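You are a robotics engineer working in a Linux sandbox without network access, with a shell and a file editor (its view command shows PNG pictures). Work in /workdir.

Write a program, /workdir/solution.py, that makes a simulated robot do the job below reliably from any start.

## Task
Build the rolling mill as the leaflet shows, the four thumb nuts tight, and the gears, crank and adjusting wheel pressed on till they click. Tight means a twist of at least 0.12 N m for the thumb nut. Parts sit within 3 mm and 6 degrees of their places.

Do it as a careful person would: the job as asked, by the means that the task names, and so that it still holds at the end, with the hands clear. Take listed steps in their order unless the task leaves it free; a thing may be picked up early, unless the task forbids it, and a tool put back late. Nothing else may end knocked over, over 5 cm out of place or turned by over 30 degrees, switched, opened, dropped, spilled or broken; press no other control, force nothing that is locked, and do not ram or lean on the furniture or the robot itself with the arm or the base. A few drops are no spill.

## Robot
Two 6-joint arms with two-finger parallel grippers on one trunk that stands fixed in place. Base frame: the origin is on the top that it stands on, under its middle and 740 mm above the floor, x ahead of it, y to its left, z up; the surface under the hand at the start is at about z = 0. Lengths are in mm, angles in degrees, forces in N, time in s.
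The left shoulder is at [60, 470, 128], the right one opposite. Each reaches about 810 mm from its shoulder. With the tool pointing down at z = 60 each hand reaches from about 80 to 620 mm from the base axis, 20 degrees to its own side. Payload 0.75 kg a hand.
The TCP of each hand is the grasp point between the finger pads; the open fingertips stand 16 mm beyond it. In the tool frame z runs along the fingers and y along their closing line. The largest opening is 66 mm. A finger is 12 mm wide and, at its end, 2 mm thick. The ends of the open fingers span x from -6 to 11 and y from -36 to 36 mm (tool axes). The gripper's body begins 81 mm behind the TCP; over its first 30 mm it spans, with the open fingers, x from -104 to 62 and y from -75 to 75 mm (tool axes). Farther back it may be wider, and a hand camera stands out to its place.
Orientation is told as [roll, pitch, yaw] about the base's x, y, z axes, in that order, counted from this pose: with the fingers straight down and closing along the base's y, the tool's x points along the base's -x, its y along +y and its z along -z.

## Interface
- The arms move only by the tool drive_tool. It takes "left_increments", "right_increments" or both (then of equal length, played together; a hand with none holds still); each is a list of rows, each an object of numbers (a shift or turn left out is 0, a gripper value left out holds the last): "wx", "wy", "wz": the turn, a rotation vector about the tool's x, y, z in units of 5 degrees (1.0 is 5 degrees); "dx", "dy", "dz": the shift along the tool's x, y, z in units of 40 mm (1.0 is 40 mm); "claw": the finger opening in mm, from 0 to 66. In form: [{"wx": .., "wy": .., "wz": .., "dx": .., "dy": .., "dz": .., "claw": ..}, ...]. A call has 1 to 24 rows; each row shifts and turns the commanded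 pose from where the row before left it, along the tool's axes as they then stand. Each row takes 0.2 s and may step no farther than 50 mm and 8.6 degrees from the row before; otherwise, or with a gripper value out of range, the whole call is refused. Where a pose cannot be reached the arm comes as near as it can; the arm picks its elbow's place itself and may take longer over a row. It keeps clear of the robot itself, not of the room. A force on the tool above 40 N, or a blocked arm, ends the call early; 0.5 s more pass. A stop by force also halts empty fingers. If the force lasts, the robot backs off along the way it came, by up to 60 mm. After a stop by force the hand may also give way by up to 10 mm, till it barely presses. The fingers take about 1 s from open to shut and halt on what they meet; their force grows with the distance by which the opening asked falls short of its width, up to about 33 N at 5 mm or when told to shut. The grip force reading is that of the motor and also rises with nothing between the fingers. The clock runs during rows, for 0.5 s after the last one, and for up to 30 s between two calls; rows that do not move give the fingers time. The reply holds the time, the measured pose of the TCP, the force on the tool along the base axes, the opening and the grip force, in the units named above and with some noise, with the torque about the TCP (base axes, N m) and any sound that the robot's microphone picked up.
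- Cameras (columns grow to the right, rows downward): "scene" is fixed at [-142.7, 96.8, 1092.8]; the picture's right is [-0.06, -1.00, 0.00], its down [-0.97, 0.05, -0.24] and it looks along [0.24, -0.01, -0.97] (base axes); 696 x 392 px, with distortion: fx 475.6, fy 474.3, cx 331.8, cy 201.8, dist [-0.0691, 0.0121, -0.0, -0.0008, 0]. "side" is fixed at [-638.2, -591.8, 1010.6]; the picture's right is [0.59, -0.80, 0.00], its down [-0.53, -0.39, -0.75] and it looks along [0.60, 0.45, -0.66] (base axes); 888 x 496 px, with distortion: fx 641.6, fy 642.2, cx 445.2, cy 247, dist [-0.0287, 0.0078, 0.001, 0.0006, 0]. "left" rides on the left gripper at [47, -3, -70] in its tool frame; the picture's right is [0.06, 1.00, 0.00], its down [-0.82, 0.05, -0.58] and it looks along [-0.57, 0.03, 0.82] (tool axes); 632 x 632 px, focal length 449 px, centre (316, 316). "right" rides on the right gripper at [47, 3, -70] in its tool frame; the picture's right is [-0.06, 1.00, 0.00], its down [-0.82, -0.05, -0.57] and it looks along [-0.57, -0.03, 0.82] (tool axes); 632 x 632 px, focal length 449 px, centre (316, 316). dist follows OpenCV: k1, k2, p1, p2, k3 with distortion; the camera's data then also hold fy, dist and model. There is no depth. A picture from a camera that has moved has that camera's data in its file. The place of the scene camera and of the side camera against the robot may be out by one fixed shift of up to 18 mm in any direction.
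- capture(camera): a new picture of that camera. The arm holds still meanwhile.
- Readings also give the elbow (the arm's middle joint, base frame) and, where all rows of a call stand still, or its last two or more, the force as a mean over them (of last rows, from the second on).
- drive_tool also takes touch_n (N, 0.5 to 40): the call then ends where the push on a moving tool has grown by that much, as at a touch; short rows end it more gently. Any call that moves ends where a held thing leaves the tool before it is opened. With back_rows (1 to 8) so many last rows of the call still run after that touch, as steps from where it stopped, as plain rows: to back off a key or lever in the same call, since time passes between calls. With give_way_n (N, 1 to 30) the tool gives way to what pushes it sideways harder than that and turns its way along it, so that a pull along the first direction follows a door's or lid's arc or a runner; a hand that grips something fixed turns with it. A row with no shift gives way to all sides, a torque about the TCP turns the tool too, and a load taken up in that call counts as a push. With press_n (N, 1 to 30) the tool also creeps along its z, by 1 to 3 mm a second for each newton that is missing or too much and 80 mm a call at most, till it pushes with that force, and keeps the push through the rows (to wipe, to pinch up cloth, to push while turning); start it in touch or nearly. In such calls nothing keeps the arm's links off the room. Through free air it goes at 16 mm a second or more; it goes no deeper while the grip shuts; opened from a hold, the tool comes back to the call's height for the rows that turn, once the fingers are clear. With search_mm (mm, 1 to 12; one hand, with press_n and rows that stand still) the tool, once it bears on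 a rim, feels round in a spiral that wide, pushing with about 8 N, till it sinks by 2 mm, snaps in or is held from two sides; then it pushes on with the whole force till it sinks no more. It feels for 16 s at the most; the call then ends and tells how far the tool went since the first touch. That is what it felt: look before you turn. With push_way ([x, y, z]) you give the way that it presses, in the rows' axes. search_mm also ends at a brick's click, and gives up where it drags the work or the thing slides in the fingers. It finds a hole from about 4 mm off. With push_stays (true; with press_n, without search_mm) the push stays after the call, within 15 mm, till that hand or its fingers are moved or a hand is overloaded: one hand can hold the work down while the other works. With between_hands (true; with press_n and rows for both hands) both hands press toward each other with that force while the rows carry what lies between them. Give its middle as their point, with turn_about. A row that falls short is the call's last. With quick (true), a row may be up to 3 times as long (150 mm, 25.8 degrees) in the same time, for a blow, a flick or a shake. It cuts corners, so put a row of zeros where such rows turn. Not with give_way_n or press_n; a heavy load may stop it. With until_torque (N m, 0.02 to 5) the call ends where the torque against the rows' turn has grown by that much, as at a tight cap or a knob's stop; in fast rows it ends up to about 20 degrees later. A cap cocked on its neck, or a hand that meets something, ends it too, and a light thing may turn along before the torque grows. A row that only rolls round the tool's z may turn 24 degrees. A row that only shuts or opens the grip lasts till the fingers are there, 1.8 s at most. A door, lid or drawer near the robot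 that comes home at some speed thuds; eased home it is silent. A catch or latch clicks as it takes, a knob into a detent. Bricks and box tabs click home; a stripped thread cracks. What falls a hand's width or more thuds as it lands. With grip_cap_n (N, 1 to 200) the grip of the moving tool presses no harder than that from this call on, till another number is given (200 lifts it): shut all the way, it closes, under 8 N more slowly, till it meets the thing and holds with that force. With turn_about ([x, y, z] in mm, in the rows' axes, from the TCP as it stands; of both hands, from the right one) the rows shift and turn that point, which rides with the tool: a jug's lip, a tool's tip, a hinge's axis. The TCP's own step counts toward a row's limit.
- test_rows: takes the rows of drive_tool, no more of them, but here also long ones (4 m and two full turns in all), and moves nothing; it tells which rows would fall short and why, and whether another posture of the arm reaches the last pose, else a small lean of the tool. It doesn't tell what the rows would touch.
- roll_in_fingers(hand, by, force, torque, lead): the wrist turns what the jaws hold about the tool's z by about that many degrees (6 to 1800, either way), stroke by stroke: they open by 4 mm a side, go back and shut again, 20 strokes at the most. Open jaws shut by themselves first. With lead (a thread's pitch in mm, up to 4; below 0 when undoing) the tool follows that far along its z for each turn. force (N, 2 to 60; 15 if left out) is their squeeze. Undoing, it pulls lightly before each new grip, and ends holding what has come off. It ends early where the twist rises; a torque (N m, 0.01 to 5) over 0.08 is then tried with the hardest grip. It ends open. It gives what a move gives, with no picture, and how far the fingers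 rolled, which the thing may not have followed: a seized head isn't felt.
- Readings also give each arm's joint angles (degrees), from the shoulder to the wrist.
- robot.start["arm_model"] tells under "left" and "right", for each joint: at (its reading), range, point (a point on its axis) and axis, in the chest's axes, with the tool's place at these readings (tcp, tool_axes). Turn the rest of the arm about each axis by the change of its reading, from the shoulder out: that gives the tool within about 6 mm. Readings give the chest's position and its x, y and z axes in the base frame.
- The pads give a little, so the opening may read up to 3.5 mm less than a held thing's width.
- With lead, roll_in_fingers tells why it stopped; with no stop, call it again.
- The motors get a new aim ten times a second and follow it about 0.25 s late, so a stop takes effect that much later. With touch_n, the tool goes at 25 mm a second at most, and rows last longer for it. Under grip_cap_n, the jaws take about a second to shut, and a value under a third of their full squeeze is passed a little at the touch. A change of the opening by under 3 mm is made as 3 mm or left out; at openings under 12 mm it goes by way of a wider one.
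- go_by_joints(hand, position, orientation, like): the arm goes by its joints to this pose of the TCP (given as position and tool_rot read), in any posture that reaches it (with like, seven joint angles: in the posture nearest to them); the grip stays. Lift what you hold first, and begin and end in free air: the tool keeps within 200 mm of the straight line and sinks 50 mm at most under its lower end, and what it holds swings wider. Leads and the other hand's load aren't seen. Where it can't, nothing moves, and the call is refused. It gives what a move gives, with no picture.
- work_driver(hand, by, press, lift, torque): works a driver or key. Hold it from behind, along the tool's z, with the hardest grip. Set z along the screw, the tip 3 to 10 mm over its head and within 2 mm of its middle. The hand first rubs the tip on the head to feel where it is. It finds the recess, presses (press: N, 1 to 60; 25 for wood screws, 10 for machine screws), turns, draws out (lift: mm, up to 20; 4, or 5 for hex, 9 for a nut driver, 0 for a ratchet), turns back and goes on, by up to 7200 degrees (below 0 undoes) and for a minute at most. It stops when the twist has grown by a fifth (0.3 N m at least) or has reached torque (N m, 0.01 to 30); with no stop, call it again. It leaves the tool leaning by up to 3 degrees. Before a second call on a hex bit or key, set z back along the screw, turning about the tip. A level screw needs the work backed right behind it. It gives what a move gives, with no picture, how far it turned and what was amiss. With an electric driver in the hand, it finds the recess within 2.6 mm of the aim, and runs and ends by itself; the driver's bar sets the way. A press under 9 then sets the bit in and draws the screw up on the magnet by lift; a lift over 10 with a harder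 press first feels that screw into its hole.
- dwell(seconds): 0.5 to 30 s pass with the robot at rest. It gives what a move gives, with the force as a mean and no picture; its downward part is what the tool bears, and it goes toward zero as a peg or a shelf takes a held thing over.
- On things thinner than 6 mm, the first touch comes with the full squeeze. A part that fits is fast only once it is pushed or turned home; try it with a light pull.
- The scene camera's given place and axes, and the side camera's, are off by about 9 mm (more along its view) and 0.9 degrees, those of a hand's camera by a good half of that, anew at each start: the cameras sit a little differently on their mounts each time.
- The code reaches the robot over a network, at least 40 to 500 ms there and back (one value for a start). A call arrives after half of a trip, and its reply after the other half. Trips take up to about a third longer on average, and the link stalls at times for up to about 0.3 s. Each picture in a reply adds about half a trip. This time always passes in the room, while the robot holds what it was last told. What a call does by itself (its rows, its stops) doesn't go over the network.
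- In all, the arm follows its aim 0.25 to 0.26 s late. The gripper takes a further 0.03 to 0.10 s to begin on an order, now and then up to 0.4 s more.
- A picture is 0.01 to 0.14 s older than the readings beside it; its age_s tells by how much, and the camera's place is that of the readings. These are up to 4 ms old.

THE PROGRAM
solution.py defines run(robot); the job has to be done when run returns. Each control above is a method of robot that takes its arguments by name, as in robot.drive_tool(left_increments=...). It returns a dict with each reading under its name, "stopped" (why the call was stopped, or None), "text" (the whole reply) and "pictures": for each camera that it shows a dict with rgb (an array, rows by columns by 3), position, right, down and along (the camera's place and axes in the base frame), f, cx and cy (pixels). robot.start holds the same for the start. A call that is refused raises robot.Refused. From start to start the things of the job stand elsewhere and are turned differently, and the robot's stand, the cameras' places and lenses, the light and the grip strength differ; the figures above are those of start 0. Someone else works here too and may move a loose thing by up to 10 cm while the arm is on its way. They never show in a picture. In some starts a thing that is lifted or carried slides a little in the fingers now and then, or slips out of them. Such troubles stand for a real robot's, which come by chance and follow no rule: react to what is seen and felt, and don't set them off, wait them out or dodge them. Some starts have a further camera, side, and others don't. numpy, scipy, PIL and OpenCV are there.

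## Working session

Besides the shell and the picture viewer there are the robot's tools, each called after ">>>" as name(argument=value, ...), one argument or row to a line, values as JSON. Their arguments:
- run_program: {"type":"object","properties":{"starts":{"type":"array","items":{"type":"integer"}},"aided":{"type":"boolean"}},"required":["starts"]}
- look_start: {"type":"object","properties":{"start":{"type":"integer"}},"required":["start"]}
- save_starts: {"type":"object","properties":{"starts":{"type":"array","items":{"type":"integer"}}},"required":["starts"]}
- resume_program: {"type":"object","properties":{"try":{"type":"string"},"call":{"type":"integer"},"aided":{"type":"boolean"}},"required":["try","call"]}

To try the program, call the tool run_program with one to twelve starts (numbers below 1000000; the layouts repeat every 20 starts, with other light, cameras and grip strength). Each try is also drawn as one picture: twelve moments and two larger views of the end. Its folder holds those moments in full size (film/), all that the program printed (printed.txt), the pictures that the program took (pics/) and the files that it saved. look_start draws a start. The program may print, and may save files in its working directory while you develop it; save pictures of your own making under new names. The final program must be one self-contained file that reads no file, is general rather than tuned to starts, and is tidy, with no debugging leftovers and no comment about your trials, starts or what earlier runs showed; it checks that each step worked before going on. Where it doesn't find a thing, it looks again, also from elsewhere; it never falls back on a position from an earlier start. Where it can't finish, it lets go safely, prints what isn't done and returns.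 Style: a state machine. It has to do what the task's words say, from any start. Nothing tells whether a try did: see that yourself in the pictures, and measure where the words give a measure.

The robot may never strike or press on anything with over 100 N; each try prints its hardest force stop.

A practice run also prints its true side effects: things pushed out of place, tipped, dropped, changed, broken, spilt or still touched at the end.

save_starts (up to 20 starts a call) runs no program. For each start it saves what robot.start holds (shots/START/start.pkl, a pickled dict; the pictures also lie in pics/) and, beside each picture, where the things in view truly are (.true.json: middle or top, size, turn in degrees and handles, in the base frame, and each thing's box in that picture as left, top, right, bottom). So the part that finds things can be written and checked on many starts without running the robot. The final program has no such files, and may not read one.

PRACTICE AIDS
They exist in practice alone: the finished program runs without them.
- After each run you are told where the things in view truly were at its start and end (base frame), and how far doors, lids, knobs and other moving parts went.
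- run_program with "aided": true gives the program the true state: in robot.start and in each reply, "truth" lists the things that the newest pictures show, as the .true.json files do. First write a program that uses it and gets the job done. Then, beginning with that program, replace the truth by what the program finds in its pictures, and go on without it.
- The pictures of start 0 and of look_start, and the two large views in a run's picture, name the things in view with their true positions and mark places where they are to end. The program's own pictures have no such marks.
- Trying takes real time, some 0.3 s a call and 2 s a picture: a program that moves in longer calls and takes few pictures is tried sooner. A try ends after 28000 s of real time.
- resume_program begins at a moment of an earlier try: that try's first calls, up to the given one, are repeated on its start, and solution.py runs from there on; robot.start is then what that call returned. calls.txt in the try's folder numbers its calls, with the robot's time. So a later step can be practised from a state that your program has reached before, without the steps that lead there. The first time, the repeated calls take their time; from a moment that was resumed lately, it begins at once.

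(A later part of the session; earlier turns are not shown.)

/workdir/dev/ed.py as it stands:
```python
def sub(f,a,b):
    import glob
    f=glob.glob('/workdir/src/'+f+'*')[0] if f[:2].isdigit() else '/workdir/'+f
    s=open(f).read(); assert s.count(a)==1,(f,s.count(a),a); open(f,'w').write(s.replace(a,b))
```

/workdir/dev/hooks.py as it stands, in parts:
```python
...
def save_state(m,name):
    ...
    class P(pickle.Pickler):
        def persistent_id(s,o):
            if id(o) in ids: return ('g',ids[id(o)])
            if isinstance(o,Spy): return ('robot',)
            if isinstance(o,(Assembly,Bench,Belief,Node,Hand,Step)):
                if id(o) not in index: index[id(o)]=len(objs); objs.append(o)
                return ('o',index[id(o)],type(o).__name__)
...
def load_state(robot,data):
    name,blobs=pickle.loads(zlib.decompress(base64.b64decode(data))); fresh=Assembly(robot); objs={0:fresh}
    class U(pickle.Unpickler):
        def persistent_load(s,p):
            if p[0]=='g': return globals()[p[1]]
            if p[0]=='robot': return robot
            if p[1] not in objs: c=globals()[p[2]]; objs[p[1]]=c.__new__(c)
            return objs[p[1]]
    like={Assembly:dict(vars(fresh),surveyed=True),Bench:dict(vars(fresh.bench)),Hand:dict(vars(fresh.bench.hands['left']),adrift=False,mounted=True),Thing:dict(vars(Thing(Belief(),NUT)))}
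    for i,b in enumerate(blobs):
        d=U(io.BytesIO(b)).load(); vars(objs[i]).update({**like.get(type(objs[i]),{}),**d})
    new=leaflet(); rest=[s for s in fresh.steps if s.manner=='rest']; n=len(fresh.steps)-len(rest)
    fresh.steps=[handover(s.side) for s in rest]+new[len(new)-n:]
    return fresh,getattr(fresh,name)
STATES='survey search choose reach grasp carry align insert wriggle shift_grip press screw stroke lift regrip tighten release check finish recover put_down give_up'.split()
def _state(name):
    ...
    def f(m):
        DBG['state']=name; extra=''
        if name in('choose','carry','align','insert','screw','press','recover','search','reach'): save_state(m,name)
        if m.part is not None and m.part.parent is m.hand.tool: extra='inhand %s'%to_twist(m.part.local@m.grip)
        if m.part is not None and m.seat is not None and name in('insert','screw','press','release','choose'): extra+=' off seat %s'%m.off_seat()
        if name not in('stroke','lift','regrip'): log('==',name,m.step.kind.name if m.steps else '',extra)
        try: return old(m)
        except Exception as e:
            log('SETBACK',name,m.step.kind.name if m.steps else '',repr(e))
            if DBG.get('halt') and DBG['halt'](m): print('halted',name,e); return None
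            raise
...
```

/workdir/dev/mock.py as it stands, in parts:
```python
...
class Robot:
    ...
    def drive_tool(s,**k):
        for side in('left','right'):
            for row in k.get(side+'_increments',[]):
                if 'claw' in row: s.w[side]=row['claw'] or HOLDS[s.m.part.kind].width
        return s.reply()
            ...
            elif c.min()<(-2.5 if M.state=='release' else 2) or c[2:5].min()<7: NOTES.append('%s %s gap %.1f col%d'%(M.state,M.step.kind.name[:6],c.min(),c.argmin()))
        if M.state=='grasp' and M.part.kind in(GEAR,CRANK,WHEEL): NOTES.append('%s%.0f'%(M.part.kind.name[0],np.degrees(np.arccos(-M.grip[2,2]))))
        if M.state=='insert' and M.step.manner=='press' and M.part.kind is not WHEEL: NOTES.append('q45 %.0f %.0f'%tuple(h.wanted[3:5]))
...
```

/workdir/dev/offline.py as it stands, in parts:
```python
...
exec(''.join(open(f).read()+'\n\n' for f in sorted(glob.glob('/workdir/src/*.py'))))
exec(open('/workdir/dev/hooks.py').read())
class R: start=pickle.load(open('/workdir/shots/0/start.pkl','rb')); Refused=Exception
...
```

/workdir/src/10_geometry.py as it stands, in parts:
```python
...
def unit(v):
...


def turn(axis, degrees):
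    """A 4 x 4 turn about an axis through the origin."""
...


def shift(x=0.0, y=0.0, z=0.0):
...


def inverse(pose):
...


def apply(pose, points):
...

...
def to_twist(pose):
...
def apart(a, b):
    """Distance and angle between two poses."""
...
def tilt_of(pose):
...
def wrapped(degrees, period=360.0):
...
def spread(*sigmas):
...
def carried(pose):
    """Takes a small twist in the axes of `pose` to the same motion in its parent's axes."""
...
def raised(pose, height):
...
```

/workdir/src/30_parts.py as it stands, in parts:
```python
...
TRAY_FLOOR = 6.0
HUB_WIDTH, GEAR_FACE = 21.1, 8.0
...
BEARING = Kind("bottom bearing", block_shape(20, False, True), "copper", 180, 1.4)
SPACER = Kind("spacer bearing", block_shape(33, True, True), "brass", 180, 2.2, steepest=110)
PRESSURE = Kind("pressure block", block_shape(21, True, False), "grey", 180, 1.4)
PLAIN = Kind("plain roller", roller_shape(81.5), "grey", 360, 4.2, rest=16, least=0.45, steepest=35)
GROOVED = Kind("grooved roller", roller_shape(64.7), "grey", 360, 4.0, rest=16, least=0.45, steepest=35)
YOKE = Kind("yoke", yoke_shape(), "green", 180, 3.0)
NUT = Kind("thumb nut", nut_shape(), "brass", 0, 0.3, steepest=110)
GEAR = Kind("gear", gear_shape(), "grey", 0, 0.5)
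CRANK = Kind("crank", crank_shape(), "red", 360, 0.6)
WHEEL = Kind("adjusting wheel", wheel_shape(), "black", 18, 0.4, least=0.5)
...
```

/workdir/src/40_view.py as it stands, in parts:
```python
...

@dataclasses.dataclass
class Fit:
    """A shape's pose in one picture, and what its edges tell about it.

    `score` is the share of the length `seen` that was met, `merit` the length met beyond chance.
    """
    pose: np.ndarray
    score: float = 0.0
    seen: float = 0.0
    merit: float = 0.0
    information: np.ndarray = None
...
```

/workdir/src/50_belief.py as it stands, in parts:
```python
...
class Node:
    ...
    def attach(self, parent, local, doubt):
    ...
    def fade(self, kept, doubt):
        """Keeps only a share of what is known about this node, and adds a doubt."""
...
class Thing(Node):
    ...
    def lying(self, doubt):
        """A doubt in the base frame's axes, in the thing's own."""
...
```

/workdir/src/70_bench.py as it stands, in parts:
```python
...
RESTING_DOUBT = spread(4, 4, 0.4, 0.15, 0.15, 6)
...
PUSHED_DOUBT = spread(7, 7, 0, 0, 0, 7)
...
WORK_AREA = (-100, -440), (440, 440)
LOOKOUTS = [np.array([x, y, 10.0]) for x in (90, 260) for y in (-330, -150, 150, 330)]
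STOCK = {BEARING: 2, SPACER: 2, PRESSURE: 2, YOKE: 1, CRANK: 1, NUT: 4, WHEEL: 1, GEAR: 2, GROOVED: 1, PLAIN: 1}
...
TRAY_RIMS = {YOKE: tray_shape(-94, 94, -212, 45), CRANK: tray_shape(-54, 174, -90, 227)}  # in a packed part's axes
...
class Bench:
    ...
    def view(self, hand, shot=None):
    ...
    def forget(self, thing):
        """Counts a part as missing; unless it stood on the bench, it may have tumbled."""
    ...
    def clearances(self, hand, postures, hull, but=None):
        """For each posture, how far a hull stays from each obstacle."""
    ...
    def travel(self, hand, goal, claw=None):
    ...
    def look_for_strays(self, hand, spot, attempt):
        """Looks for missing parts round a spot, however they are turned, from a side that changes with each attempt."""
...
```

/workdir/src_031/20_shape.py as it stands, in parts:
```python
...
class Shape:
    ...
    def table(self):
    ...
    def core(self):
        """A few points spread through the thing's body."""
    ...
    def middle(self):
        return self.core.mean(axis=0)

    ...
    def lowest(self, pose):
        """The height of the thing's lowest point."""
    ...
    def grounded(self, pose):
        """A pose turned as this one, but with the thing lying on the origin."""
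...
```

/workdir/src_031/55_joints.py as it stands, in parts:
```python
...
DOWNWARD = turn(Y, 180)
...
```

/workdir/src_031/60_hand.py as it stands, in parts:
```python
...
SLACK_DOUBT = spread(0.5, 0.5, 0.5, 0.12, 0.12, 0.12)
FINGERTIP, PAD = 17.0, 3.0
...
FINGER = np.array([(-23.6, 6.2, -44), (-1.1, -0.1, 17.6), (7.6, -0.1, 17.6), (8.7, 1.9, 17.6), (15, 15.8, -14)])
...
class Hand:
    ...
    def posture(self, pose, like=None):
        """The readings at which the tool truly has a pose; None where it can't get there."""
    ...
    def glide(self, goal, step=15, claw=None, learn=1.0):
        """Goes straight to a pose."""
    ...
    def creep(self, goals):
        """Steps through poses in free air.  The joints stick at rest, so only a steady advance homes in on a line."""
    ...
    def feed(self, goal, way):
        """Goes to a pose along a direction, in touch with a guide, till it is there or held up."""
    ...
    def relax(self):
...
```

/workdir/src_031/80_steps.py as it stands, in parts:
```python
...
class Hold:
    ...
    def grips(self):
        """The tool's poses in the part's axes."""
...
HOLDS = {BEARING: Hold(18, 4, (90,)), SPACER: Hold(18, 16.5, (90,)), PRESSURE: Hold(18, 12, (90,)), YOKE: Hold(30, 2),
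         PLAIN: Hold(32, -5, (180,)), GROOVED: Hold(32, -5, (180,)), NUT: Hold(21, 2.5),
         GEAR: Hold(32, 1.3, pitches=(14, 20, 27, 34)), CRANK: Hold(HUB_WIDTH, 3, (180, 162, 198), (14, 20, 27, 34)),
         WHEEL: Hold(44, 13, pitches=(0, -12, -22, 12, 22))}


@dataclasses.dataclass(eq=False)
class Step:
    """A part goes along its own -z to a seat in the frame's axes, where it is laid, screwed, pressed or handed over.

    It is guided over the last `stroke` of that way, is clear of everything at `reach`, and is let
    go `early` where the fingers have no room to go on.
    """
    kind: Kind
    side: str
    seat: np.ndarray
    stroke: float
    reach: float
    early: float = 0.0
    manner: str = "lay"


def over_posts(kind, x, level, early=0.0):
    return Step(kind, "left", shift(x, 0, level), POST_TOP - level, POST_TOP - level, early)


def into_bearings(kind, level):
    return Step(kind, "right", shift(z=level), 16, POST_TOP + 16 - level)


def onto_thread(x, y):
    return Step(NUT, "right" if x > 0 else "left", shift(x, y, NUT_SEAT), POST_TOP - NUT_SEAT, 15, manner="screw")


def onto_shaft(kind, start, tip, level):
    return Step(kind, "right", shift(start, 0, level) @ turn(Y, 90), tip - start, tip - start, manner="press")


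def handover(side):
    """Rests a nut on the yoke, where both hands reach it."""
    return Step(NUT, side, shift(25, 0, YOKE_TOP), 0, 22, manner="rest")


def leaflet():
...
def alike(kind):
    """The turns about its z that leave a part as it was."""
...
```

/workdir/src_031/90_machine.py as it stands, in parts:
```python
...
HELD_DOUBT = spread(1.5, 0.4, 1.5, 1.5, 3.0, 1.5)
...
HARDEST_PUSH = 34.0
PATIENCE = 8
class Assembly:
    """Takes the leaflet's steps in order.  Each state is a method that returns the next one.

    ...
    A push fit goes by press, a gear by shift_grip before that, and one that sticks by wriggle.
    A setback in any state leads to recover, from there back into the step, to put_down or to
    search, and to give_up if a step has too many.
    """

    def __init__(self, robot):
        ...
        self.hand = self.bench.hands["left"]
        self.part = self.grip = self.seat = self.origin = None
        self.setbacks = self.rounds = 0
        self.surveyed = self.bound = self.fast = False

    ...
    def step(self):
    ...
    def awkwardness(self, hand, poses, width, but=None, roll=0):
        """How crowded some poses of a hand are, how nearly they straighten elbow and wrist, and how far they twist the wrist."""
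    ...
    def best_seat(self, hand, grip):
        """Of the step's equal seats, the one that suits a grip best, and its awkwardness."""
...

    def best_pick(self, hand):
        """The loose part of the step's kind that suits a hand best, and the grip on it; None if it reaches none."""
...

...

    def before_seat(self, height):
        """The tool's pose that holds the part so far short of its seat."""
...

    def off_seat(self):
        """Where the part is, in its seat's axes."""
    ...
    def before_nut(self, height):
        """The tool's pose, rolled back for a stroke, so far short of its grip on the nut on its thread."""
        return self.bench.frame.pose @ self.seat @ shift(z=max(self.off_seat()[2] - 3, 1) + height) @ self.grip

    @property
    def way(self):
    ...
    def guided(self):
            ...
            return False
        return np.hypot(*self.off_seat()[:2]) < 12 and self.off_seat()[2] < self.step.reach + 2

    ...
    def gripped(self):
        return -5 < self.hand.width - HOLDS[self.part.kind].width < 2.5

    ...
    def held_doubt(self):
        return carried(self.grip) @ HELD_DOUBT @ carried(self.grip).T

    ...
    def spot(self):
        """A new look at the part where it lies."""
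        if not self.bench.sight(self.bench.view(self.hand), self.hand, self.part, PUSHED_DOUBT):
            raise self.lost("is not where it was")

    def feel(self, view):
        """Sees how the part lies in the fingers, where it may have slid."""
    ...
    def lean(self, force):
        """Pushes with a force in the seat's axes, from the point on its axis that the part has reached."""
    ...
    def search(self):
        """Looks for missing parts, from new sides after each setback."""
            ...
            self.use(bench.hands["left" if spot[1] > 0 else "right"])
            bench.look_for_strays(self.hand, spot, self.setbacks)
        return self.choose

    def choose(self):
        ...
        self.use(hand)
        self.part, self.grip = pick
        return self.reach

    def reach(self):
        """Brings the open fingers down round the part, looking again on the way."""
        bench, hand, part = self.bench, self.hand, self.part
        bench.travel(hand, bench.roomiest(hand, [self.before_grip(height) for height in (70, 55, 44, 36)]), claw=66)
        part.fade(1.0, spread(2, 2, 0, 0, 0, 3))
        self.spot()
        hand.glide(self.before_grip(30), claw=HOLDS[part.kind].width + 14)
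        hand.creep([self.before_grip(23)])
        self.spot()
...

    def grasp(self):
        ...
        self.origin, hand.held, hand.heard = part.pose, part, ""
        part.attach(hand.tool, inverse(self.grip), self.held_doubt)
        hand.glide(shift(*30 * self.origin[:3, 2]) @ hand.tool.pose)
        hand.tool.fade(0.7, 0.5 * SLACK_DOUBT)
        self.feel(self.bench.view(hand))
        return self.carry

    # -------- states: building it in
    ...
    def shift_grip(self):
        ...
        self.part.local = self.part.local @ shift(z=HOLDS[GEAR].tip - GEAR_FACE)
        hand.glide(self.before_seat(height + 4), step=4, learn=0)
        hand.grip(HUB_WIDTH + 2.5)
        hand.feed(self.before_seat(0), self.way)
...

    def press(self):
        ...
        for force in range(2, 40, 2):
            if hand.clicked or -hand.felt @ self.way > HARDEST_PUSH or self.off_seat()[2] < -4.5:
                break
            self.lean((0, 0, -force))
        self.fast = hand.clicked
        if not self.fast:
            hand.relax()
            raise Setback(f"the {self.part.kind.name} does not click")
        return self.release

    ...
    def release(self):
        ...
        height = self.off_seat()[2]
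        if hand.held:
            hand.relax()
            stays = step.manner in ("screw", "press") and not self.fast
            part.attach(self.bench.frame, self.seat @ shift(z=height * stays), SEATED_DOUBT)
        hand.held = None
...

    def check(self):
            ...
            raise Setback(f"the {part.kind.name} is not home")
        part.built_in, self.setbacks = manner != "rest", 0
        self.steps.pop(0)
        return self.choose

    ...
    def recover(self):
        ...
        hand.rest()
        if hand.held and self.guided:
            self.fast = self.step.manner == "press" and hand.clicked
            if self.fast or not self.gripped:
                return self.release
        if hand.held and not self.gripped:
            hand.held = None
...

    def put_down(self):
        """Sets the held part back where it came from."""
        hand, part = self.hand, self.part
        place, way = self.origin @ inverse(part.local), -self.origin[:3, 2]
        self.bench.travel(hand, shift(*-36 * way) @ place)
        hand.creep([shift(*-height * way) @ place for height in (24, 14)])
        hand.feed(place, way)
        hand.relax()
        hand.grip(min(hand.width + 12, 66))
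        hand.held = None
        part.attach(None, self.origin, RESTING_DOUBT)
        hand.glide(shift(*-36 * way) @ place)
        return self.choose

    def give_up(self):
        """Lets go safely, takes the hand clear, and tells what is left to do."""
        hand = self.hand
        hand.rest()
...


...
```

```bash
cd /workdir; python3 - <<'E'
exec(open('/workdir/dev/ed.py').read())
sub('20','return self.core.mean(axis=0)','return self.table[:, :3].mean(axis=0)')
E
(OMP_NUM_THREADS=1 timeout 500 python3 dev/t_pairs.py 0 6 > /tmp/p0.txt 2>&1 &  OMP_NUM_THREADS=1 timeout 500 python3 dev/t_pairs.py 3 6 > /tmp/p1.txt 2>&1; wait); cat /tmp/p0.txt /tmp/p1.txt
```

```text
61  52 bottom bearing  22s | 0.64 m93 e9 > 0.65 m175 e9 tilt 99/34 33s
61 167 gear            15s | 0.72 m216 e3 > 0.68 m368 e2 tilt 16/16 | 0.69 m154 e14 > 0.68 m364 e3 tilt 16/16 | 0.53 m23 e121 > 0.59 m256 e103 tilt 70/16 51s
61 281 crank           10s | 0.79 m336 e99 > 0.78 m616 e99 tilt 8/0 | 0.62 m156 e99 > 0.78 m616 e99 tilt 8/0 | 0.61 m134 e99 > 0.78 m616 e99 tilt 8/0 41s
64 132 pressure block  19s | 0.76 m219 e12 > 0.75 m420 e12 tilt 173/180 | 0.72 m189 e11 > 0.72 m280 e11 tilt 105/90 | 0.64 m124 e50 > 0.72 m280 e11 tilt 105/90 48s
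64 259 adjusting wheel 20s | 0.52 m130 e99 | 0.58 m87 e99 > 0.57 m169 e99 tilt 100/0 | 0.47 m32 e99 > 0.56 m187 e99 tilt 100/0 67s
66 110 spacer bearing  12s | 0.78 m281 e2 > 0.78 m570 e2 tilt 40/41 23s
69  67 pressure block  21s | 0.69 m183 e6 > 0.65 m313 e6 tilt 90/90 | 0.66 m170 e5 > 0.69 m339 e5 tilt 91/90 | 0.56 m79 e32 > 0.63 m253 e6 tilt 77/90 59s
69 182 adjusting wheel 23s | 0.62 m179 e99 > 0.62 m361 e99 tilt 51/0 41s
69 297 plain roller    11s | 0.51 m65 e6 > 0.53 m157 e6 tilt 87/86 | 0.54 m57 e74 | 0.43 m9 e72 34s
72 149 bottom bearing  15s | 0.70 m182 e2 > 0.70 m331 e2 tilt 93/90 | 0.76 m158 e2 > 0.77 m347 e2 tilt 3/0 | 0.62 m66 e24 > 0.77 m347 e2 tilt 3/0 46s
72 264 thumb nut       6s | 0.81 m107 e18 > 0.83 m217 e14 tilt 6/0 | 0.76 m82 e12 > 0.77 m165 e16 tilt 3/0 | 0.68 m63 e7 > 0.72 m154 e17 tilt 2/0 29s
61 109 yoke            18s | 0.79 m554 e1 > 0.78 m1105 e1 tilt 0/0 38s
61 224 gear            16s | 0.74 m236 e2 > 0.73 m450 e1 tilt 16/16 | 0.68 m209 e8 > 0.68 m339 e1 tilt 23/0 41s
64  75 yoke            15s | 0.69 m407 e12 > 0.74 m975 e12 tilt 6/6 30s
64 190 crank           18s 18s
66  53 pressure block  14s | 0.75 m201 e2 > 0.75 m400 e1 tilt 15/16 | 0.54 m70 e22 > 0.75 m400 e1 tilt 15/16 | 0.51 m64 e39 > 0.75 m400 e1 tilt 15/16 42s
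66 168 thumb nut       6s | 0.77 m101 e16 > 0.81 m186 e14 tilt 3/180 | 0.52 m7 e5 > 0.80 m175 e11 tilt 1/180 18s
69 124 yoke            15s | 0.77 m498 e4 > 0.78 m1010 e5 tilt 0/0 33s
69 240 gear            17s | 0.64 m190 e154 > 0.68 m401 e158 tilt 93/180 | 0.69 m174 e143 > 0.70 m391 e158 tilt 94/180 | 0.67 m168 e171 > 0.69 m400 e158 tilt 93/180 55s
72  92 spacer bearing  12s | 0.79 m279 e2 > 0.80 m566 e2 tilt 45/45 25s
72 207 thumb nut       8s | 0.83 m109 e16 > 0.82 m210 e14 tilt 3/0 | 0.62 m25 e5 > 0.82 m208 e13 tilt 3/0 24s
75  68 yoke            22s | 0.67 m345 e2 > 0.72 m845 e2 tilt 0/0 42s
75 183 thumb nut       8s | 0.70 m83 e5 > 0.76 m197 e11 tilt 5/0 | 0.70 m44 e4 > 0.73 m98 e5 tilt 89/90 | 0.59 m28 e13 > 0.73 m99 e4 tilt 89/90 27s
77  71 bottom bearing  17s | 0.68 m184 e3 > 0.69 m307 e3 tilt 90/90 28s
78 169 adjusting wheel 24s | 0.55 m121 e99 > 0.55 m232 e99 tilt 172/0 | 0.51 m99 e99 > 0.49 m173 e99 tilt 95/0 | 0.52 m68 e99 > 0.50 m122 e99 tilt 87/0 73s
```

```bash
cd /workdir; awk '/^\[11[3-7]/' runs/030_start74/log.txt | grep -v "sight" | cut -c1-200 | tail -62
```

```text
[1131 4393] == carry gear inhand [-0.98 -0.11 -0.34 -0.04 -0.8  -0.02]
[1134 4407]    travel r [230.19 -90.83 109.49] off [-6.76 -6.69 -0.4   1.53 -1.53  0.32] q [ 40.  12. 127. -85. -62.  43.]
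[1134 4407] == align gear inhand [-0.98 -0.11 -0.34 -0.04 -0.8  -0.02]
[1138 4414]    creep r 3 off [-1.1 -0.3 -0.1  0.1  0.7 -0.4]
[1143 4423]    creep r 4 off [ 0.7  0.9  0.4 -0.1 -0.1  0. ]
[1147 4431]    creep r 2 off [-0.8  2.6 -0.6  0.4  0.4 -0.4]
[1152 4441]    creep r 4 off [ 0.6  0.1 -0.3  0.2  0.1 -0.2]
[1152 4441] == insert gear inhand [-1.29 -0.1  -0.1   0.06 -0.26  0.02] off seat [ 0.56  0.06 14.64  0.25  0.07 -0.18]
[1153 4443]      feed lag [-2.1 -0.8  0.9 -0.1  0.1  0.2] dq [ 0.2  0.2  0.   0.1  0.1 -0. ] F [-1.3, -3.5, -1.1]
[1154 4450]      feed lag [-2.1 -0.9  1.8 -0.   0.1  0.4] dq [ 0.3  0.4 -0.1  0.3  0.1  0.1] F [-1.7, -5.8, -0.4]
[1155 4460]      feed lag [-0.8 -0.7  1.6 -0.  -0.3  0.6] dq [ 0.2  0.3 -0.1  0.4  0.   0.3] F [-2.9, -5.4, -1.9]
[1156 4469]      feed lag [-0.9 -0.7  1.9 -0.  -0.3  0.6] dq [ 0.3  0.3 -0.1  0.5  0.   0.3] F [-2.8, -5.4, -1.7]
[1157 4476]      feed lag [-0.4 -0.2  2.1 -0.2 -0.2  0.5] dq [ 0.4  0.2 -0.1  0.4  0.3  0.4] F [-3.4, -5.4, -1.7]
[1158 4480] == shift_grip gear inhand [-1.28 -0.06 -0.12  0.2  -0.39  0.08]
[1159 4494]    bear 0 F [-0.6 -0.3 -2.8] [-0.42 -0.65 -0.05 -0.29  0.01  0.49]
[1160 4498]    grip 40 -> 40.2 0.0 
[1162 4503]    grip 23.6 -> 23.1 0.0 
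[1163 4505]      feed lag [-1.  -5.5  1.3 -0.7 -1.   1. ] dq [ 0.2  0.9  0.1  1.5  0.5 -0.2] F [-1.1, -4.1, 0.1]
[1164 4506]      feed lag [-4.5 -5.4 -0.1 -0.6 -0.1  1. ] dq [ 0.   0.9  0.1  0.5  0.2 -0. ] F [-2.7, -3.0, 0.1]
[1164 4506] == press gear inhand [-3.62 -0.09  6.16  0.2  -0.39  0.08] off seat [-4.5  -5.41  0.69 -0.56 -0.14  1.04]
[1165 4512]    bear 2 F [-2.  -5.7  2.2] [-6.22 -6.73 -1.35 -0.77  0.21  1.03]
[1166 4521]    bear 4 F [  1.  -10.2   2.9] [-7.7  -6.76 -2.13 -0.76  0.49  1.07]
[1167 4531]    bear 6 F [  1.9 -14.9   4.5] [-9.5  -7.85 -3.19 -1.04  0.78  1.05]
[1168 4539]    bear 8 F [  2.5 -20.1   6.8] [-11.41 -10.14  -4.41  -1.53   0.98   1.08]
[1169 4547]    bear 10 F [  4.  -26.3   8.2] [-11.83 -10.81  -5.23  -1.72   1.07   0.95]
[1170 4555]   <drive_tool> heard: snap
[1170 4555]    bear 0 F [-2.  -1.4 -1.1] [-13.31 -15.21  -9.39  -2.58   0.53   1.48]
[1170 4555] SETBACK press gear Setback('the gear does not click')
[1170 4555] == recover gear inhand [-3.62 -0.09  6.16  0.2  -0.39  0.08]
[1171 4555]    grip 33.1 -> 33.2 0.1 
[1172 4556] == search gear inhand [-3.62 -0.09  6.16  0.2  -0.39  0.08]
[1176 4566]    travel r [197.81 -17.25 197.36] off [ 1.89  0.95  0.4  -0.17  0.77 -0.47] q [ 77.  41.  36. -12. 122. -40.]
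[1178 4573]    travel r [ 264.73 -142.43  197.36] off [ 0.08  0.44 -0.85 -0.11 -0.3   0.19] q [ 57.  20.  71.   2. 111.   0.]
```

```bash
cd /workdir; awk '/^\[11[78]/' runs/030_start74/log.txt | grep "sight" | cut -c1-150 | head -24; for r in runs/030_start{60,61,63,64,68,72,75,78}; do echo $r; grep -A16 "== shift_grip" $r/log.txt | grep -E "== press|== release" | cut -c1-170; done
```

```text
[1177 4568]    sight r frame True 0.62  827 [ 3.39  1.87 -0.25  0.06 -0.29 -0.35] 
[1177 4568]    sight r thumb nut True 0.73  461 [ 1.39 -1.02  0.03  0.07  0.09  0.04] 
[1177 4568]    sight r thumb nut True 0.68  540 [ 0.33  0.06 -0.05  0.06  0.04 -0.02] 
[1177 4568]    sight r thumb nut True 0.77  231 [-0.16 -0.37  0.41  0.08  0.01 -0.01] 
[1177 4568]    sight r thumb nut True 0.68  555 [ 0.28  0.13 -0.09  0.01  0.04 -0.01] 
[1177 4568]    sight r crank True 0.73  235 [-0.67  0.27 -0.5  -0.03  0.02 -0.1 ] 
[1177 4568]    sight r gear False 0.27  104 [-0.29  0.87  2.18 -0.05 -0.05  0.08] 
[1177 4568]    sight r grooved roller True 0.54  218 [-0.6   0.14  0.11  0.01  0.04  0.01] 
[1177 4568]    sight r yoke True 0.63 1180 [-0.69 -0.13 -0.19  0.   -0.15 -0.06] 
[1177 4568]    sight r spacer bearing True 0.58  119 [ 0.16  0.    0.02 -0.   -0.02  0.03] 
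[1177 4568]    sight r bottom bearing True 0.63  128 [ 0.17 -0.    0.01  0.   -0.01  0.01] 
[1179 4575]    sight r crank True 0.69  184 [ 1.3   0.31 -0.05 -0.01 -0.12  0.08] 
[1181 4582]    sight r frame True 0.77  650 [-0.19  0.71 -0.16  0.23  0.05 -0.15] 
[1181 4582]    sight r crank True 0.70  665 [0.26 0.47 1.26 0.15 0.06 0.24] 
[1181 4582]    sight r plain roller True 0.50  101 [-0.85 -0.47  0.35  0.01  0.03  0.08] 
[1181 4582]    sight r spacer bearing True 0.76  121 [ 0.47  0.63  0.1  -0.01 -0.01 -0.04] 
[1181 4582]    sight r bottom bearing True 0.73  142 [-0.02 -0.33  0.19 -0.02 -0.02 -0.02] 
[1184 4591]    sight l frame True 0.74  419 [ 2.17  0.38  0.62  0.03 -0.24 -0.21] 
[1186 4597]    sight l frame True 0.76 1259 [-0.62  1.34 -0.74  0.26  0.07 -0.03] 
[1186 4597]    sight l thumb nut True 0.77  214 [-0.34  0.21 -0.35 -0.01 -0.02  0.01] 
[1186 4597]    sight l thumb nut True 0.76  501 [-0.34  0.81 -0.56 -0.03 -0.08  0.  ] 
[1186 4597]    sight l grooved roller True 0.61  188 [0.09 0.63 0.3  0.04 0.03 0.02] 
[1186 4597]    sight l plain roller True 0.63  114 [-1.5   0.02 -0.96 -0.01  0.09  0.03] 
[1186 4597]    sight l yoke True 0.72  731 [ 0.36  0.01  0.2  -0.02 -0.01 -0.02] 
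runs/030_start60
[1056 3804] == press gear inhand [-3.45  0.03  6.8  -0.16  1.22 -0.01] off seat [ 2.06  2.06  0.93  0.29 -0.07 -0.1 ]
[1060 3843] == release gear inhand [-3.45  0.03  6.8  -0.16  1.22 -0.01] off seat [ 1.53  1.4  -0.64  0.49  0.17 -0.42]
[1100 3976] == press gear inhand [-1.62  0.06  7.27  0.79  0.02  0.24] off seat [ 0.15 -2.6   0.18 -0.76  0.02 -0.46]
[1103 4005] == release gear inhand [-1.62  0.06  7.27  0.79  0.02  0.24] off seat [-0.97 -1.92 -0.47 -0.32  0.21 -0.34]
runs/030_start61
[1013 3648] == press gear inhand [-2.53  0.06  6.75 -0.3  -0.27 -0.13] off seat [ 2.49 -1.23  1.07 -0.29 -0.41  0.21]
[1017 3689] == release gear inhand [-2.53  0.06  6.75 -0.3  -0.27 -0.13] off seat [ 0.74 -1.31 -0.52 -0.29 -0.11  0.2 ]
[1057 3806] == press gear inhand [-2.11 -0.01  7.39  0.18  0.24  0.01] off seat [-4.05  2.58  0.01  1.01  0.65 -0.49]
[1061 3840] == release gear inhand [-2.11 -0.01  7.39  0.18  0.24  0.01] off seat [-3.75  1.79 -1.85  0.59  0.76 -0.28]
runs/030_start63
[1056 3733] == press gear inhand [-2.02 -0.07  6.46  0.01  0.46 -0.02] off seat [-2.7  -1.4   0.44 -0.32  0.48  0.08]
[1061 3782] == release gear inhand [-2.02 -0.07  6.46  0.01  0.46 -0.02] off seat [-3.21 -1.38 -2.3  -0.02  0.47  0.08]
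[1101 3898] == press gear inhand [-4.49 -0.02  6.4   0.34 -0.12  0.13] off seat [-1.39  0.12  0.53 -0.15  0.04  0.19]
[1106 3949] == release gear inhand [-4.49 -0.02  6.4   0.34 -0.12  0.13] off seat [-1.9   0.6  -2.75  0.67  0.29 -0.61]
runs/030_start64
[1680 5803] == press gear inhand [-3.47 -0.17  2.78  0.59 -0.96  0.51] off seat [ 4.15  1.78  2.87 -0.19 -0.75  0.4 ]
[1684 5837] == release gear inhand [-3.47 -0.17  2.78  0.59 -0.96  0.51] off seat [ 2.82  1.24  1.24  0.32  0.01 -0.22]
[1726 5955] == press gear inhand [-2.02 -0.05  5.65  0.47 -1.61  0.17] off seat [ 0.62  1.14  0.5  -0.16 -0.11  0.54]
[1730 5986] == release gear inhand [-2.02 -0.05  5.65  0.47 -1.61  0.17] off seat [-0.41  2.07 -1.19  0.33  0.08 -0.01]
runs/030_start68
[1060 3804] == press gear inhand [-0.95  0.05  7.09  0.15  0.44  0.05] off seat [-0.23  1.35  0.94  0.27  0.09  0.09]
[1063 3834] == release gear inhand [-0.95  0.05  7.09  0.15  0.44  0.05] off seat [-0.41  1.48 -0.23  0.18  0.19  0.06]
[1105 3970] == press gear inhand [-2.82 -0.02  6.27 -0.12 -0.43 -0.06] off seat [ 3.74 -3.43  1.37 -0.37 -1.09 -0.36]
[1110 4016] == release gear inhand [-2.82 -0.02  6.27 -0.12 -0.43 -0.06] off seat [ 2.8  -1.83  0.09  0.16 -1.29 -0.74]
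runs/030_start72
[1265 4658] == press gear inhand [-2.3   0.01  2.43  1.36 -5.02  0.47] off seat [-0.91 -0.1   0.87 -0.28  0.48  0.29]
[1267 4675] == release gear inhand [-2.3   0.01  2.43  1.36 -5.02  0.47] off seat [-1.54 -0.09 -0.64 -0.2   0.59  0.41]
[1307 4790] == press gear inhand [-2.84 -0.01  6.29  0.41  0.24  0.14] off seat [ 1.5   0.53  0.97 -0.24 -0.25  0.22]
[1311 4822] == release gear inhand [-2.84 -0.01  6.29  0.41  0.24  0.14] off seat [-0.52 -0.63 -0.95 -0.46  0.19  0.1 ]
runs/030_start75
[1120 4528] == press gear inhand [-2.48 -0.06  6.53 -0.11  0.18 -0.04] off seat [-2.34 -0.04  0.96  0.03  0.22  0.12]
[1124 4569] == release gear inhand [-2.48 -0.06  6.53 -0.11  0.18 -0.04] off seat [-2.31  0.49 -1.23  0.02  0.32  0.15]
[1170 4705] == press gear inhand [-1.88 -0.05  6.22  0.24 -0.19  0.05] off seat [ 2.41 -1.8   0.91 -0.   -0.4   0.02]
[1174 4741] == release gear inhand [-1.88 -0.05  6.22  0.24 -0.19  0.05] off seat [ 1.83 -1.74 -1.13 -0.53 -0.12 -0.57]
runs/030_start78
[1124 4276] == press gear inhand [-3.25  0.01  6.08  0.09  0.42  0.06] off seat [-4.91 -1.79  0.55 -0.4   0.83 -0.01]
[1128 4316] == release gear inhand [-3.25  0.01  6.08  0.09  0.42  0.06] off seat [-4.87 -2.21 -1.32 -0.73  0.94  0.23]
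[1177 4467] == press gear inhand [-3.51 -0.02  5.57  0.05 -0.56  0.04] off seat [ 1.22  0.48  0.1  -0.06 -0.25  0.16]
[1181 4507] == release gear inhand [-3.51 -0.02  5.57  0.05 -0.56  0.04] off seat [-0.18 -1.13 -1.29 -0.17  0.07  0.39]
```

```bash
cd /workdir; python3 - <<'E'
exec(open('/workdir/dev/ed.py').read())
# ---- grips
sub('80','''@dataclasses.dataclass
class Hold:''','''@dataclasses.dataclass
class Grip:
    """The tool's pose in a part's axes, the part's width there, and whether it serves only to set the part upright."""
    pose: np.ndarray
    width: float
    righting: bool = False


@dataclasses.dataclass
class Hold:''')
sub('80','''         WHEEL: Hold(44, 13, pitches=(0, -12, -22, 12, 22))}
''','''         WHEEL: Hold(44, 13, pitches=(0, -12, -22, 12, 22))}


def round_nips(middle, width):
    return [(shift(*middle) @ turn(Z, angle), width) for angle in range(0, 180, 15)]


def block_nips(height):
    return [(shift(z=height / 2), 60)] + [(shift(0, y, height / 2) @ way, width) for y in (-13, 13)
                                          for way, width in ((turn(Z, 90), 18), (turn(X, 90), height))]


# The places at which the fingers can take a part that has fallen over: they close along y, on so wide a piece.
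NIPS = {BEARING: block_nips(20), SPACER: block_nips(33), PRESSURE: block_nips(21),
        YOKE: [(shift(x, 0, 6), width) for x, width in ((-40, 60), (0, 30), (40, 60))],
        PLAIN: [(shift(), 32)], GROOVED: [(shift(), 32)], NUT: round_nips((0, 0, 7), 21) + [(shift(z=7) @ turn(X, 90), 14)],
        GEAR: round_nips((0, 0, 5), 32), WHEEL: round_nips((0, 0, 18), 44) + round_nips((0, 0, 6), 20),
        CRANK: round_nips((0, 0, 7), HUB_WIDTH) + round_nips((46.8, 0, 30), 15.6)}


def righting_grips(part):
    """The grips on a fallen part that come from above."""
    for (nip, width), pitch, roll in itertools.product(NIPS[part.kind], range(0, 360, 12), (0, 180)):
        grip = nip @ turn(Y, pitch) @ turn(Z, roll) @ shift(-PAD, 0, 3 - FINGERTIP)
        if tilt_of(part.pose @ grip) > 128:
            yield Grip(grip, width, True)


def best_rest(kind, grip):
    """The most upright pose on the origin in which a grip can set a part down, and how much work that leaves."""
    options = []
    for pitch in range(-46, 39, 6):
        pose = kind.shape.grounded(turn(Y, pitch) @ DOWNWARD @ inverse(grip))
        tilt, height = tilt_of(pose), apply(pose, kind.shape.middle)[2]
        tips = apply(pose @ grip, FINGER[1:3])[:, 2].min()
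        options.append((700 * round(tilt / 90) + 0.4 * wrapped(tilt, 90) ** 2 + 12 * height + 40 * min(tips - 1, 0) ** 2
                        + 0.02 * pitch ** 2, pose))
    return min(options, key=lambda option: option[0])


def rise(tool):
    """The most upward way that runs between the fingers."""
    return unit(Z - tool[2, 1] * tool[:3, 1])
''')
# ---- machine
sub('90','''    A setback in any state leads to recover, from there back into the step, to put_down or to
    search, and to give_up if a step has too many.
''','''    A part that has fallen over goes from grasp by set_upright and put_down back to search.
    A setback in any state leads to recover, from there back into the step, to put_down or to
    search, and to give_up if a step has too many.
''')
sub('90','''        self.setbacks = self.rounds = 0
''','''        self.setbacks, self.rounds, self.tried = 0, 0, []
''')
s=open('/workdir/src/90_machine.py').read(); i=s.index('    def best_pick'); j=s.index('    def before_seat')
s=s[:i]+'''    def risk(self, hand, part, grip):
        """How far the open fingers would run into things beside a fallen part, and how often this grip has been tried."""
        tool, hull = part.pose @ grip.pose, hand.hull(min(grip.width + 8, 66))
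        postures = [hand.posture(shift(*height * rise(tool)) @ tool) for height in (0, 5, 12, 24, 44)]
        if any(posture is None for posture in postures):
            return np.inf
        gaps = self.bench.clearances(hand, postures, hull).min(axis=0)
        gaps[1] += TRAY_FLOOR + 1 - min(part.kind.shape.lowest(part.pose), TRAY_FLOOR)
        again = sum(gap < 8 and angle < 20 for gap, angle in (apart(tool, other) for other in self.tried))
        return 60 * np.sum(np.maximum(1.5 - gaps, 0) ** 2) + 400 * again

    def picks(self, hand, part, seat_costs):
        """The grips on a part, each with what it costs to take the part so and to bring it where it is to go."""
        if part.parent is self.bench.frame or tilt_of(part.pose) < 22:
            for (cost, upright), spin in itertools.product(seat_costs, alike(part.kind)):
                yield cost, Grip(spin @ upright, HOLDS[part.kind].width)
        for grip in righting_grips(part) if part.fallen else ():
            yield min(cost for cost, _ in seat_costs) + 250 + best_rest(part.kind, grip.pose)[0], grip

    def best_pick(self, hand):
        """The loose part of the step's kind that suits a hand best, and the grip on it; None if it reaches none."""
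        loose = self.bench.loose(self.step.kind)
        seat_costs = [(self.best_seat(hand, upright)[0], upright) for upright in HOLDS[self.step.kind].grips()]
        for parts in ([part for part in loose if part.parent is self.bench.frame or part.fallen and len(self.tried) < 6], loose):
            options = [(cost + self.awkwardness(hand, [part.pose @ grip.pose], grip.width + 14, part)
                        + (self.risk(hand, part, grip) if part.fallen else 0), part, grip)
                       for part in parts for cost, grip in self.picks(hand, part, seat_costs)]
            cost, *pick = min(options, key=lambda option: option[0], default=(np.inf,))
            if np.isfinite(cost):
                return pick
        return None

    # -------- where the part is

    @property
    def lift_way(self):
        """The way along which the part is approached and lifted."""
        return self.origin[:3, 2] if self.from_mill else rise(self.origin @ self.grip.pose)

    def before_grip(self, height):
        """The tool's pose so far short of its grip on the part."""
        return shift(*height * self.lift_way) @ self.part.pose @ self.grip.pose

'''+s[j:]
open('/workdir/src/90_machine.py','w').write(s)
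sub('90','''        return self.origin[:3, 2] if self.from_mill else rise(self.origin @ self.grip.pose)
''','''        return self.origin[:3, 2] if tilt_of(self.origin) > 60 and not self.grip.righting else rise(self.origin @ self.grip.pose)
''')
sub('90','''+ height) @ self.grip

''','''+ height) @ self.grip.pose

''')
sub('90','self.hand.width - HOLDS[self.part.kind].width < 2.5','self.hand.width - self.grip.width < 2.5')
sub('90','carried(self.grip) @ HELD_DOUBT @ carried(self.grip).T','carried(self.grip.pose) @ HELD_DOUBT @ carried(self.grip.pose).T')
sub('90','self.hand, self.part, PUSHED_DOUBT):','self.hand, self.part, self.part.lying(PUSHED_DOUBT)):')
sub('90','''            bench.look_for_strays(self.hand, spot, self.setbacks)
''','''            bench.look_for_strays(self.hand, spot, self.setbacks)
        bench.tumbled = False
''')
sub('90','''        self.part, self.grip = pick
        return self.reach
''','''        self.part, self.grip = pick
        self.origin = self.part.pose
        if self.part.fallen:
            self.tried.append(self.origin @ self.grip.pose)
        return self.reach if len(self.tried) <= PATIENCE + 2 else self.give_up
''')
sub('90','''        part.fade(1.0, spread(2, 2, 0, 0, 0, 3))
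        self.spot()
        hand.glide(self.before_grip(30), claw=HOLDS[part.kind].width + 14)
''','''        part.fade(1.0, part.lying(spread(2, 2, 0, 0, 0, 3)))
        self.spot()
        hand.glide(self.before_grip(30), claw=min(self.grip.width + (9 if part.fallen else 14), 66))
''')
sub('90','''        part.attach(hand.tool, inverse(self.grip), self.held_doubt)
        hand.glide(shift(*30 * self.origin[:3, 2]) @ hand.tool.pose)
        hand.tool.fade(0.7, 0.5 * SLACK_DOUBT)
        self.feel(self.bench.view(hand))
        return self.carry
''','''        part.attach(hand.tool, inverse(self.grip.pose), self.held_doubt)
        hand.glide(shift(*30 * self.lift_way) @ hand.tool.pose)
        hand.tool.fade(0.7, 0.5 * SLACK_DOUBT)
        self.feel(self.bench.view(hand))
        return self.set_upright if self.grip.righting else self.carry

    def set_upright(self):
        """Finds a free place on the bench, and the pose there that brings a fallen part nearest to upright."""
        hand, grip = self.hand, inverse(self.part.local)
        rest = best_rest(self.part.kind, grip)[1]
        places = [shift(x, y * hand.joints.sign) @ turn(Z, angle) @ rest for x, y in CLEARINGS for angle in range(0, 360, 20)]
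        self.origin = min(places, key=lambda place: self.awkwardness(hand, [raised(place @ grip, z) for z in (6, 42)], hand.width))
        return self.put_down
''')
sub('90','''        hand.glide(self.before_seat(height + 4), step=4, learn=0)
''','''        hand.glide(self.before_seat(height + 19), step=6, learn=0)
        hand.creep([self.before_seat(height + gap) for gap in (14, 10, 6.5, 3.5)])
''')
sub('90','''            if hand.clicked or -hand.felt @ self.way > HARDEST_PUSH or self.off_seat()[2] < -4.5:
                break
            self.lean((0, 0, -force))
        self.fast = hand.clicked
        if not self.fast:
            hand.relax()
            raise''','''            off = self.off_seat()
            if hand.clicked or -hand.felt @ self.way > HARDEST_PUSH or off[2] < -4.5 or np.hypot(*off[:2]) > 9:
                break
            self.lean((0, 0, -force))
        hand.relax()
        self.fast = hand.clicked
        if not self.fast:
            raise''')
sub('90','''        if hand.held:
            hand.relax()
            stays''','''        if hand.held:
            if step.manner != "press":
                hand.relax()
            stays''')
sub('90','''        part.built_in, self.setbacks = manner != "rest", 0
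''','''        part.built_in, part.fallen, self.setbacks, self.tried = manner != "rest", False, 0, []
''')
sub('90','''        if hand.held and self.guided:
            self.fast = self.step.manner == "press" and hand.clicked
            if self.fast or not self.gripped:
                return self.release
''','''        if hand.held and self.guided:
            self.fast = self.step.manner == "press" and hand.clicked
            if self.fast or not self.gripped:
                return self.release
''')
sub('90','''        return np.hypot(*self.off_seat()[:2]) < 12 and''','''        return np.hypot(*self.off_seat()[:2]) < (20 if self.step.manner == "press" else 12) and''')
sub('90','''        if hand.held:
            return self.carry if''','''        if hand.held and self.grip.righting:
            return self.set_upright
        if hand.held:
            return self.carry if''')
s=open('/workdir/src/90_machine.py').read(); i=s.index('    def put_down'); j=s.index('    def give_up')
s=s[:i]+'''    def put_down(self):
        """Sets the held part on its new place, or back where it came from."""
        hand, part, up = self.hand, self.part, self.lift_way
        place = self.origin @ inverse(part.local)
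        self.bench.travel(hand, shift(*36 * up) @ place)
        hand.creep([shift(*height * up) @ place for height in (24, 14)])
        hand.feed(shift(*-2 * up) @ place, -up)
        hand.relax()
        hand.grip(min(hand.width + 12, 66))
        hand.held = None
        part.attach(None, self.origin, RESTING_DOUBT)
        if part.fallen:
            self.bench.forget(part)
        hand.glide(shift(*40 * up) @ place)
        return self.search

'''+s[j:]
open('/workdir/src/90_machine.py','w').write(s)
sub('70','''LOOKOUTS =''','''CLEARINGS = (330, -440), (380, -420), (340, -370)  # free bench for the right hand, mirrored for the left
LOOKOUTS =''')
sub('dev/hooks.py',"grasp carry","grasp set_upright carry")
sub('dev/hooks.py',"to_twist(m.part.local@m.grip)","to_twist(m.part.local@m.grip.pose)")
sub('dev/hooks.py',"    new=leaflet();","    if isinstance(fresh.grip,np.ndarray): fresh.grip=Grip(fresh.grip,HOLDS[fresh.part.kind].width if fresh.part else 0)\n    new=leaflet();")
sub('dev/hooks.py',"            if isinstance(o,Spy)","            if isinstance(o,Shape): return ('tray',[k for k in TRAY_RIMS if TRAY_RIMS[k] is o][0].name)\n            if isinstance(o,Grip): return ('grip',o.pose,o.width,o.righting)\n            if isinstance(o,Spy)")
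sub('dev/hooks.py',"            if p[0]=='robot'","            if p[0]=='tray': return [s for k,s in TRAY_RIMS.items() if k.name==p[1]][0]\n            if p[0]=='grip': return Grip(*p[1:])\n            if p[0]=='robot'")
sub('dev/mock.py',"m.part.kind].width" if False else "-M.grip[2,2]","-M.grip.pose[2,2]")
E
cat src/70_bench.py | sed -n 1,14p; ls shots/0/pics
```

```text
# ---------------------------------------------------------------- the bench: looking and getting about

RESTING_DOUBT = spread(4, 4, 0.4, 0.15, 0.15, 6)
STRAY_DOUBT = spread(4, 4, 3, 1.5, 1.5, 6)
PUSHED_DOUBT = spread(7, 7, 0, 0, 0, 7)
MARGIN = 14.0
ELBOW_ROOM = 552.0
DETOURS = (0, 35), (0, 80), (0, 140), (50, 20), (60, 90), (130, 60), (130, 140)
WORK_AREA = (-100, -440), (440, 440)
CLEARINGS = (330, -440), (380, -420), (340, -370)  # free bench for the right hand, mirrored for the left
LOOKOUTS = [np.array([x, y, 10.0]) for x in (90, 260) for y in (-330, -150, 150, 330)]
STOCK = {BEARING: 2, SPACER: 2, PRESSURE: 2, YOKE: 1, CRANK: 1, NUT: 4, WHEEL: 1, GEAR: 2, GROOVED: 1, PLAIN: 1}
TRAYS = {"left": (BEARING, SPACER, PRESSURE, YOKE), "right": (CRANK, NUT, WHEEL, GEAR, GROOVED, PLAIN)}
TRAY_RIMS = {YOKE: tray_shape(-94, 94, -212, 45), CRANK: tray_shape(-54, 174, -90, 227)}  # in a packed part's axes
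000_left.json
000_left.png
000_left.true.json
000_right.json
000_right.png
000_right.true.json
000_scene.json
000_scene.png
000_scene.true.json
000_side.json
000_side.png
000_side.true.json
```

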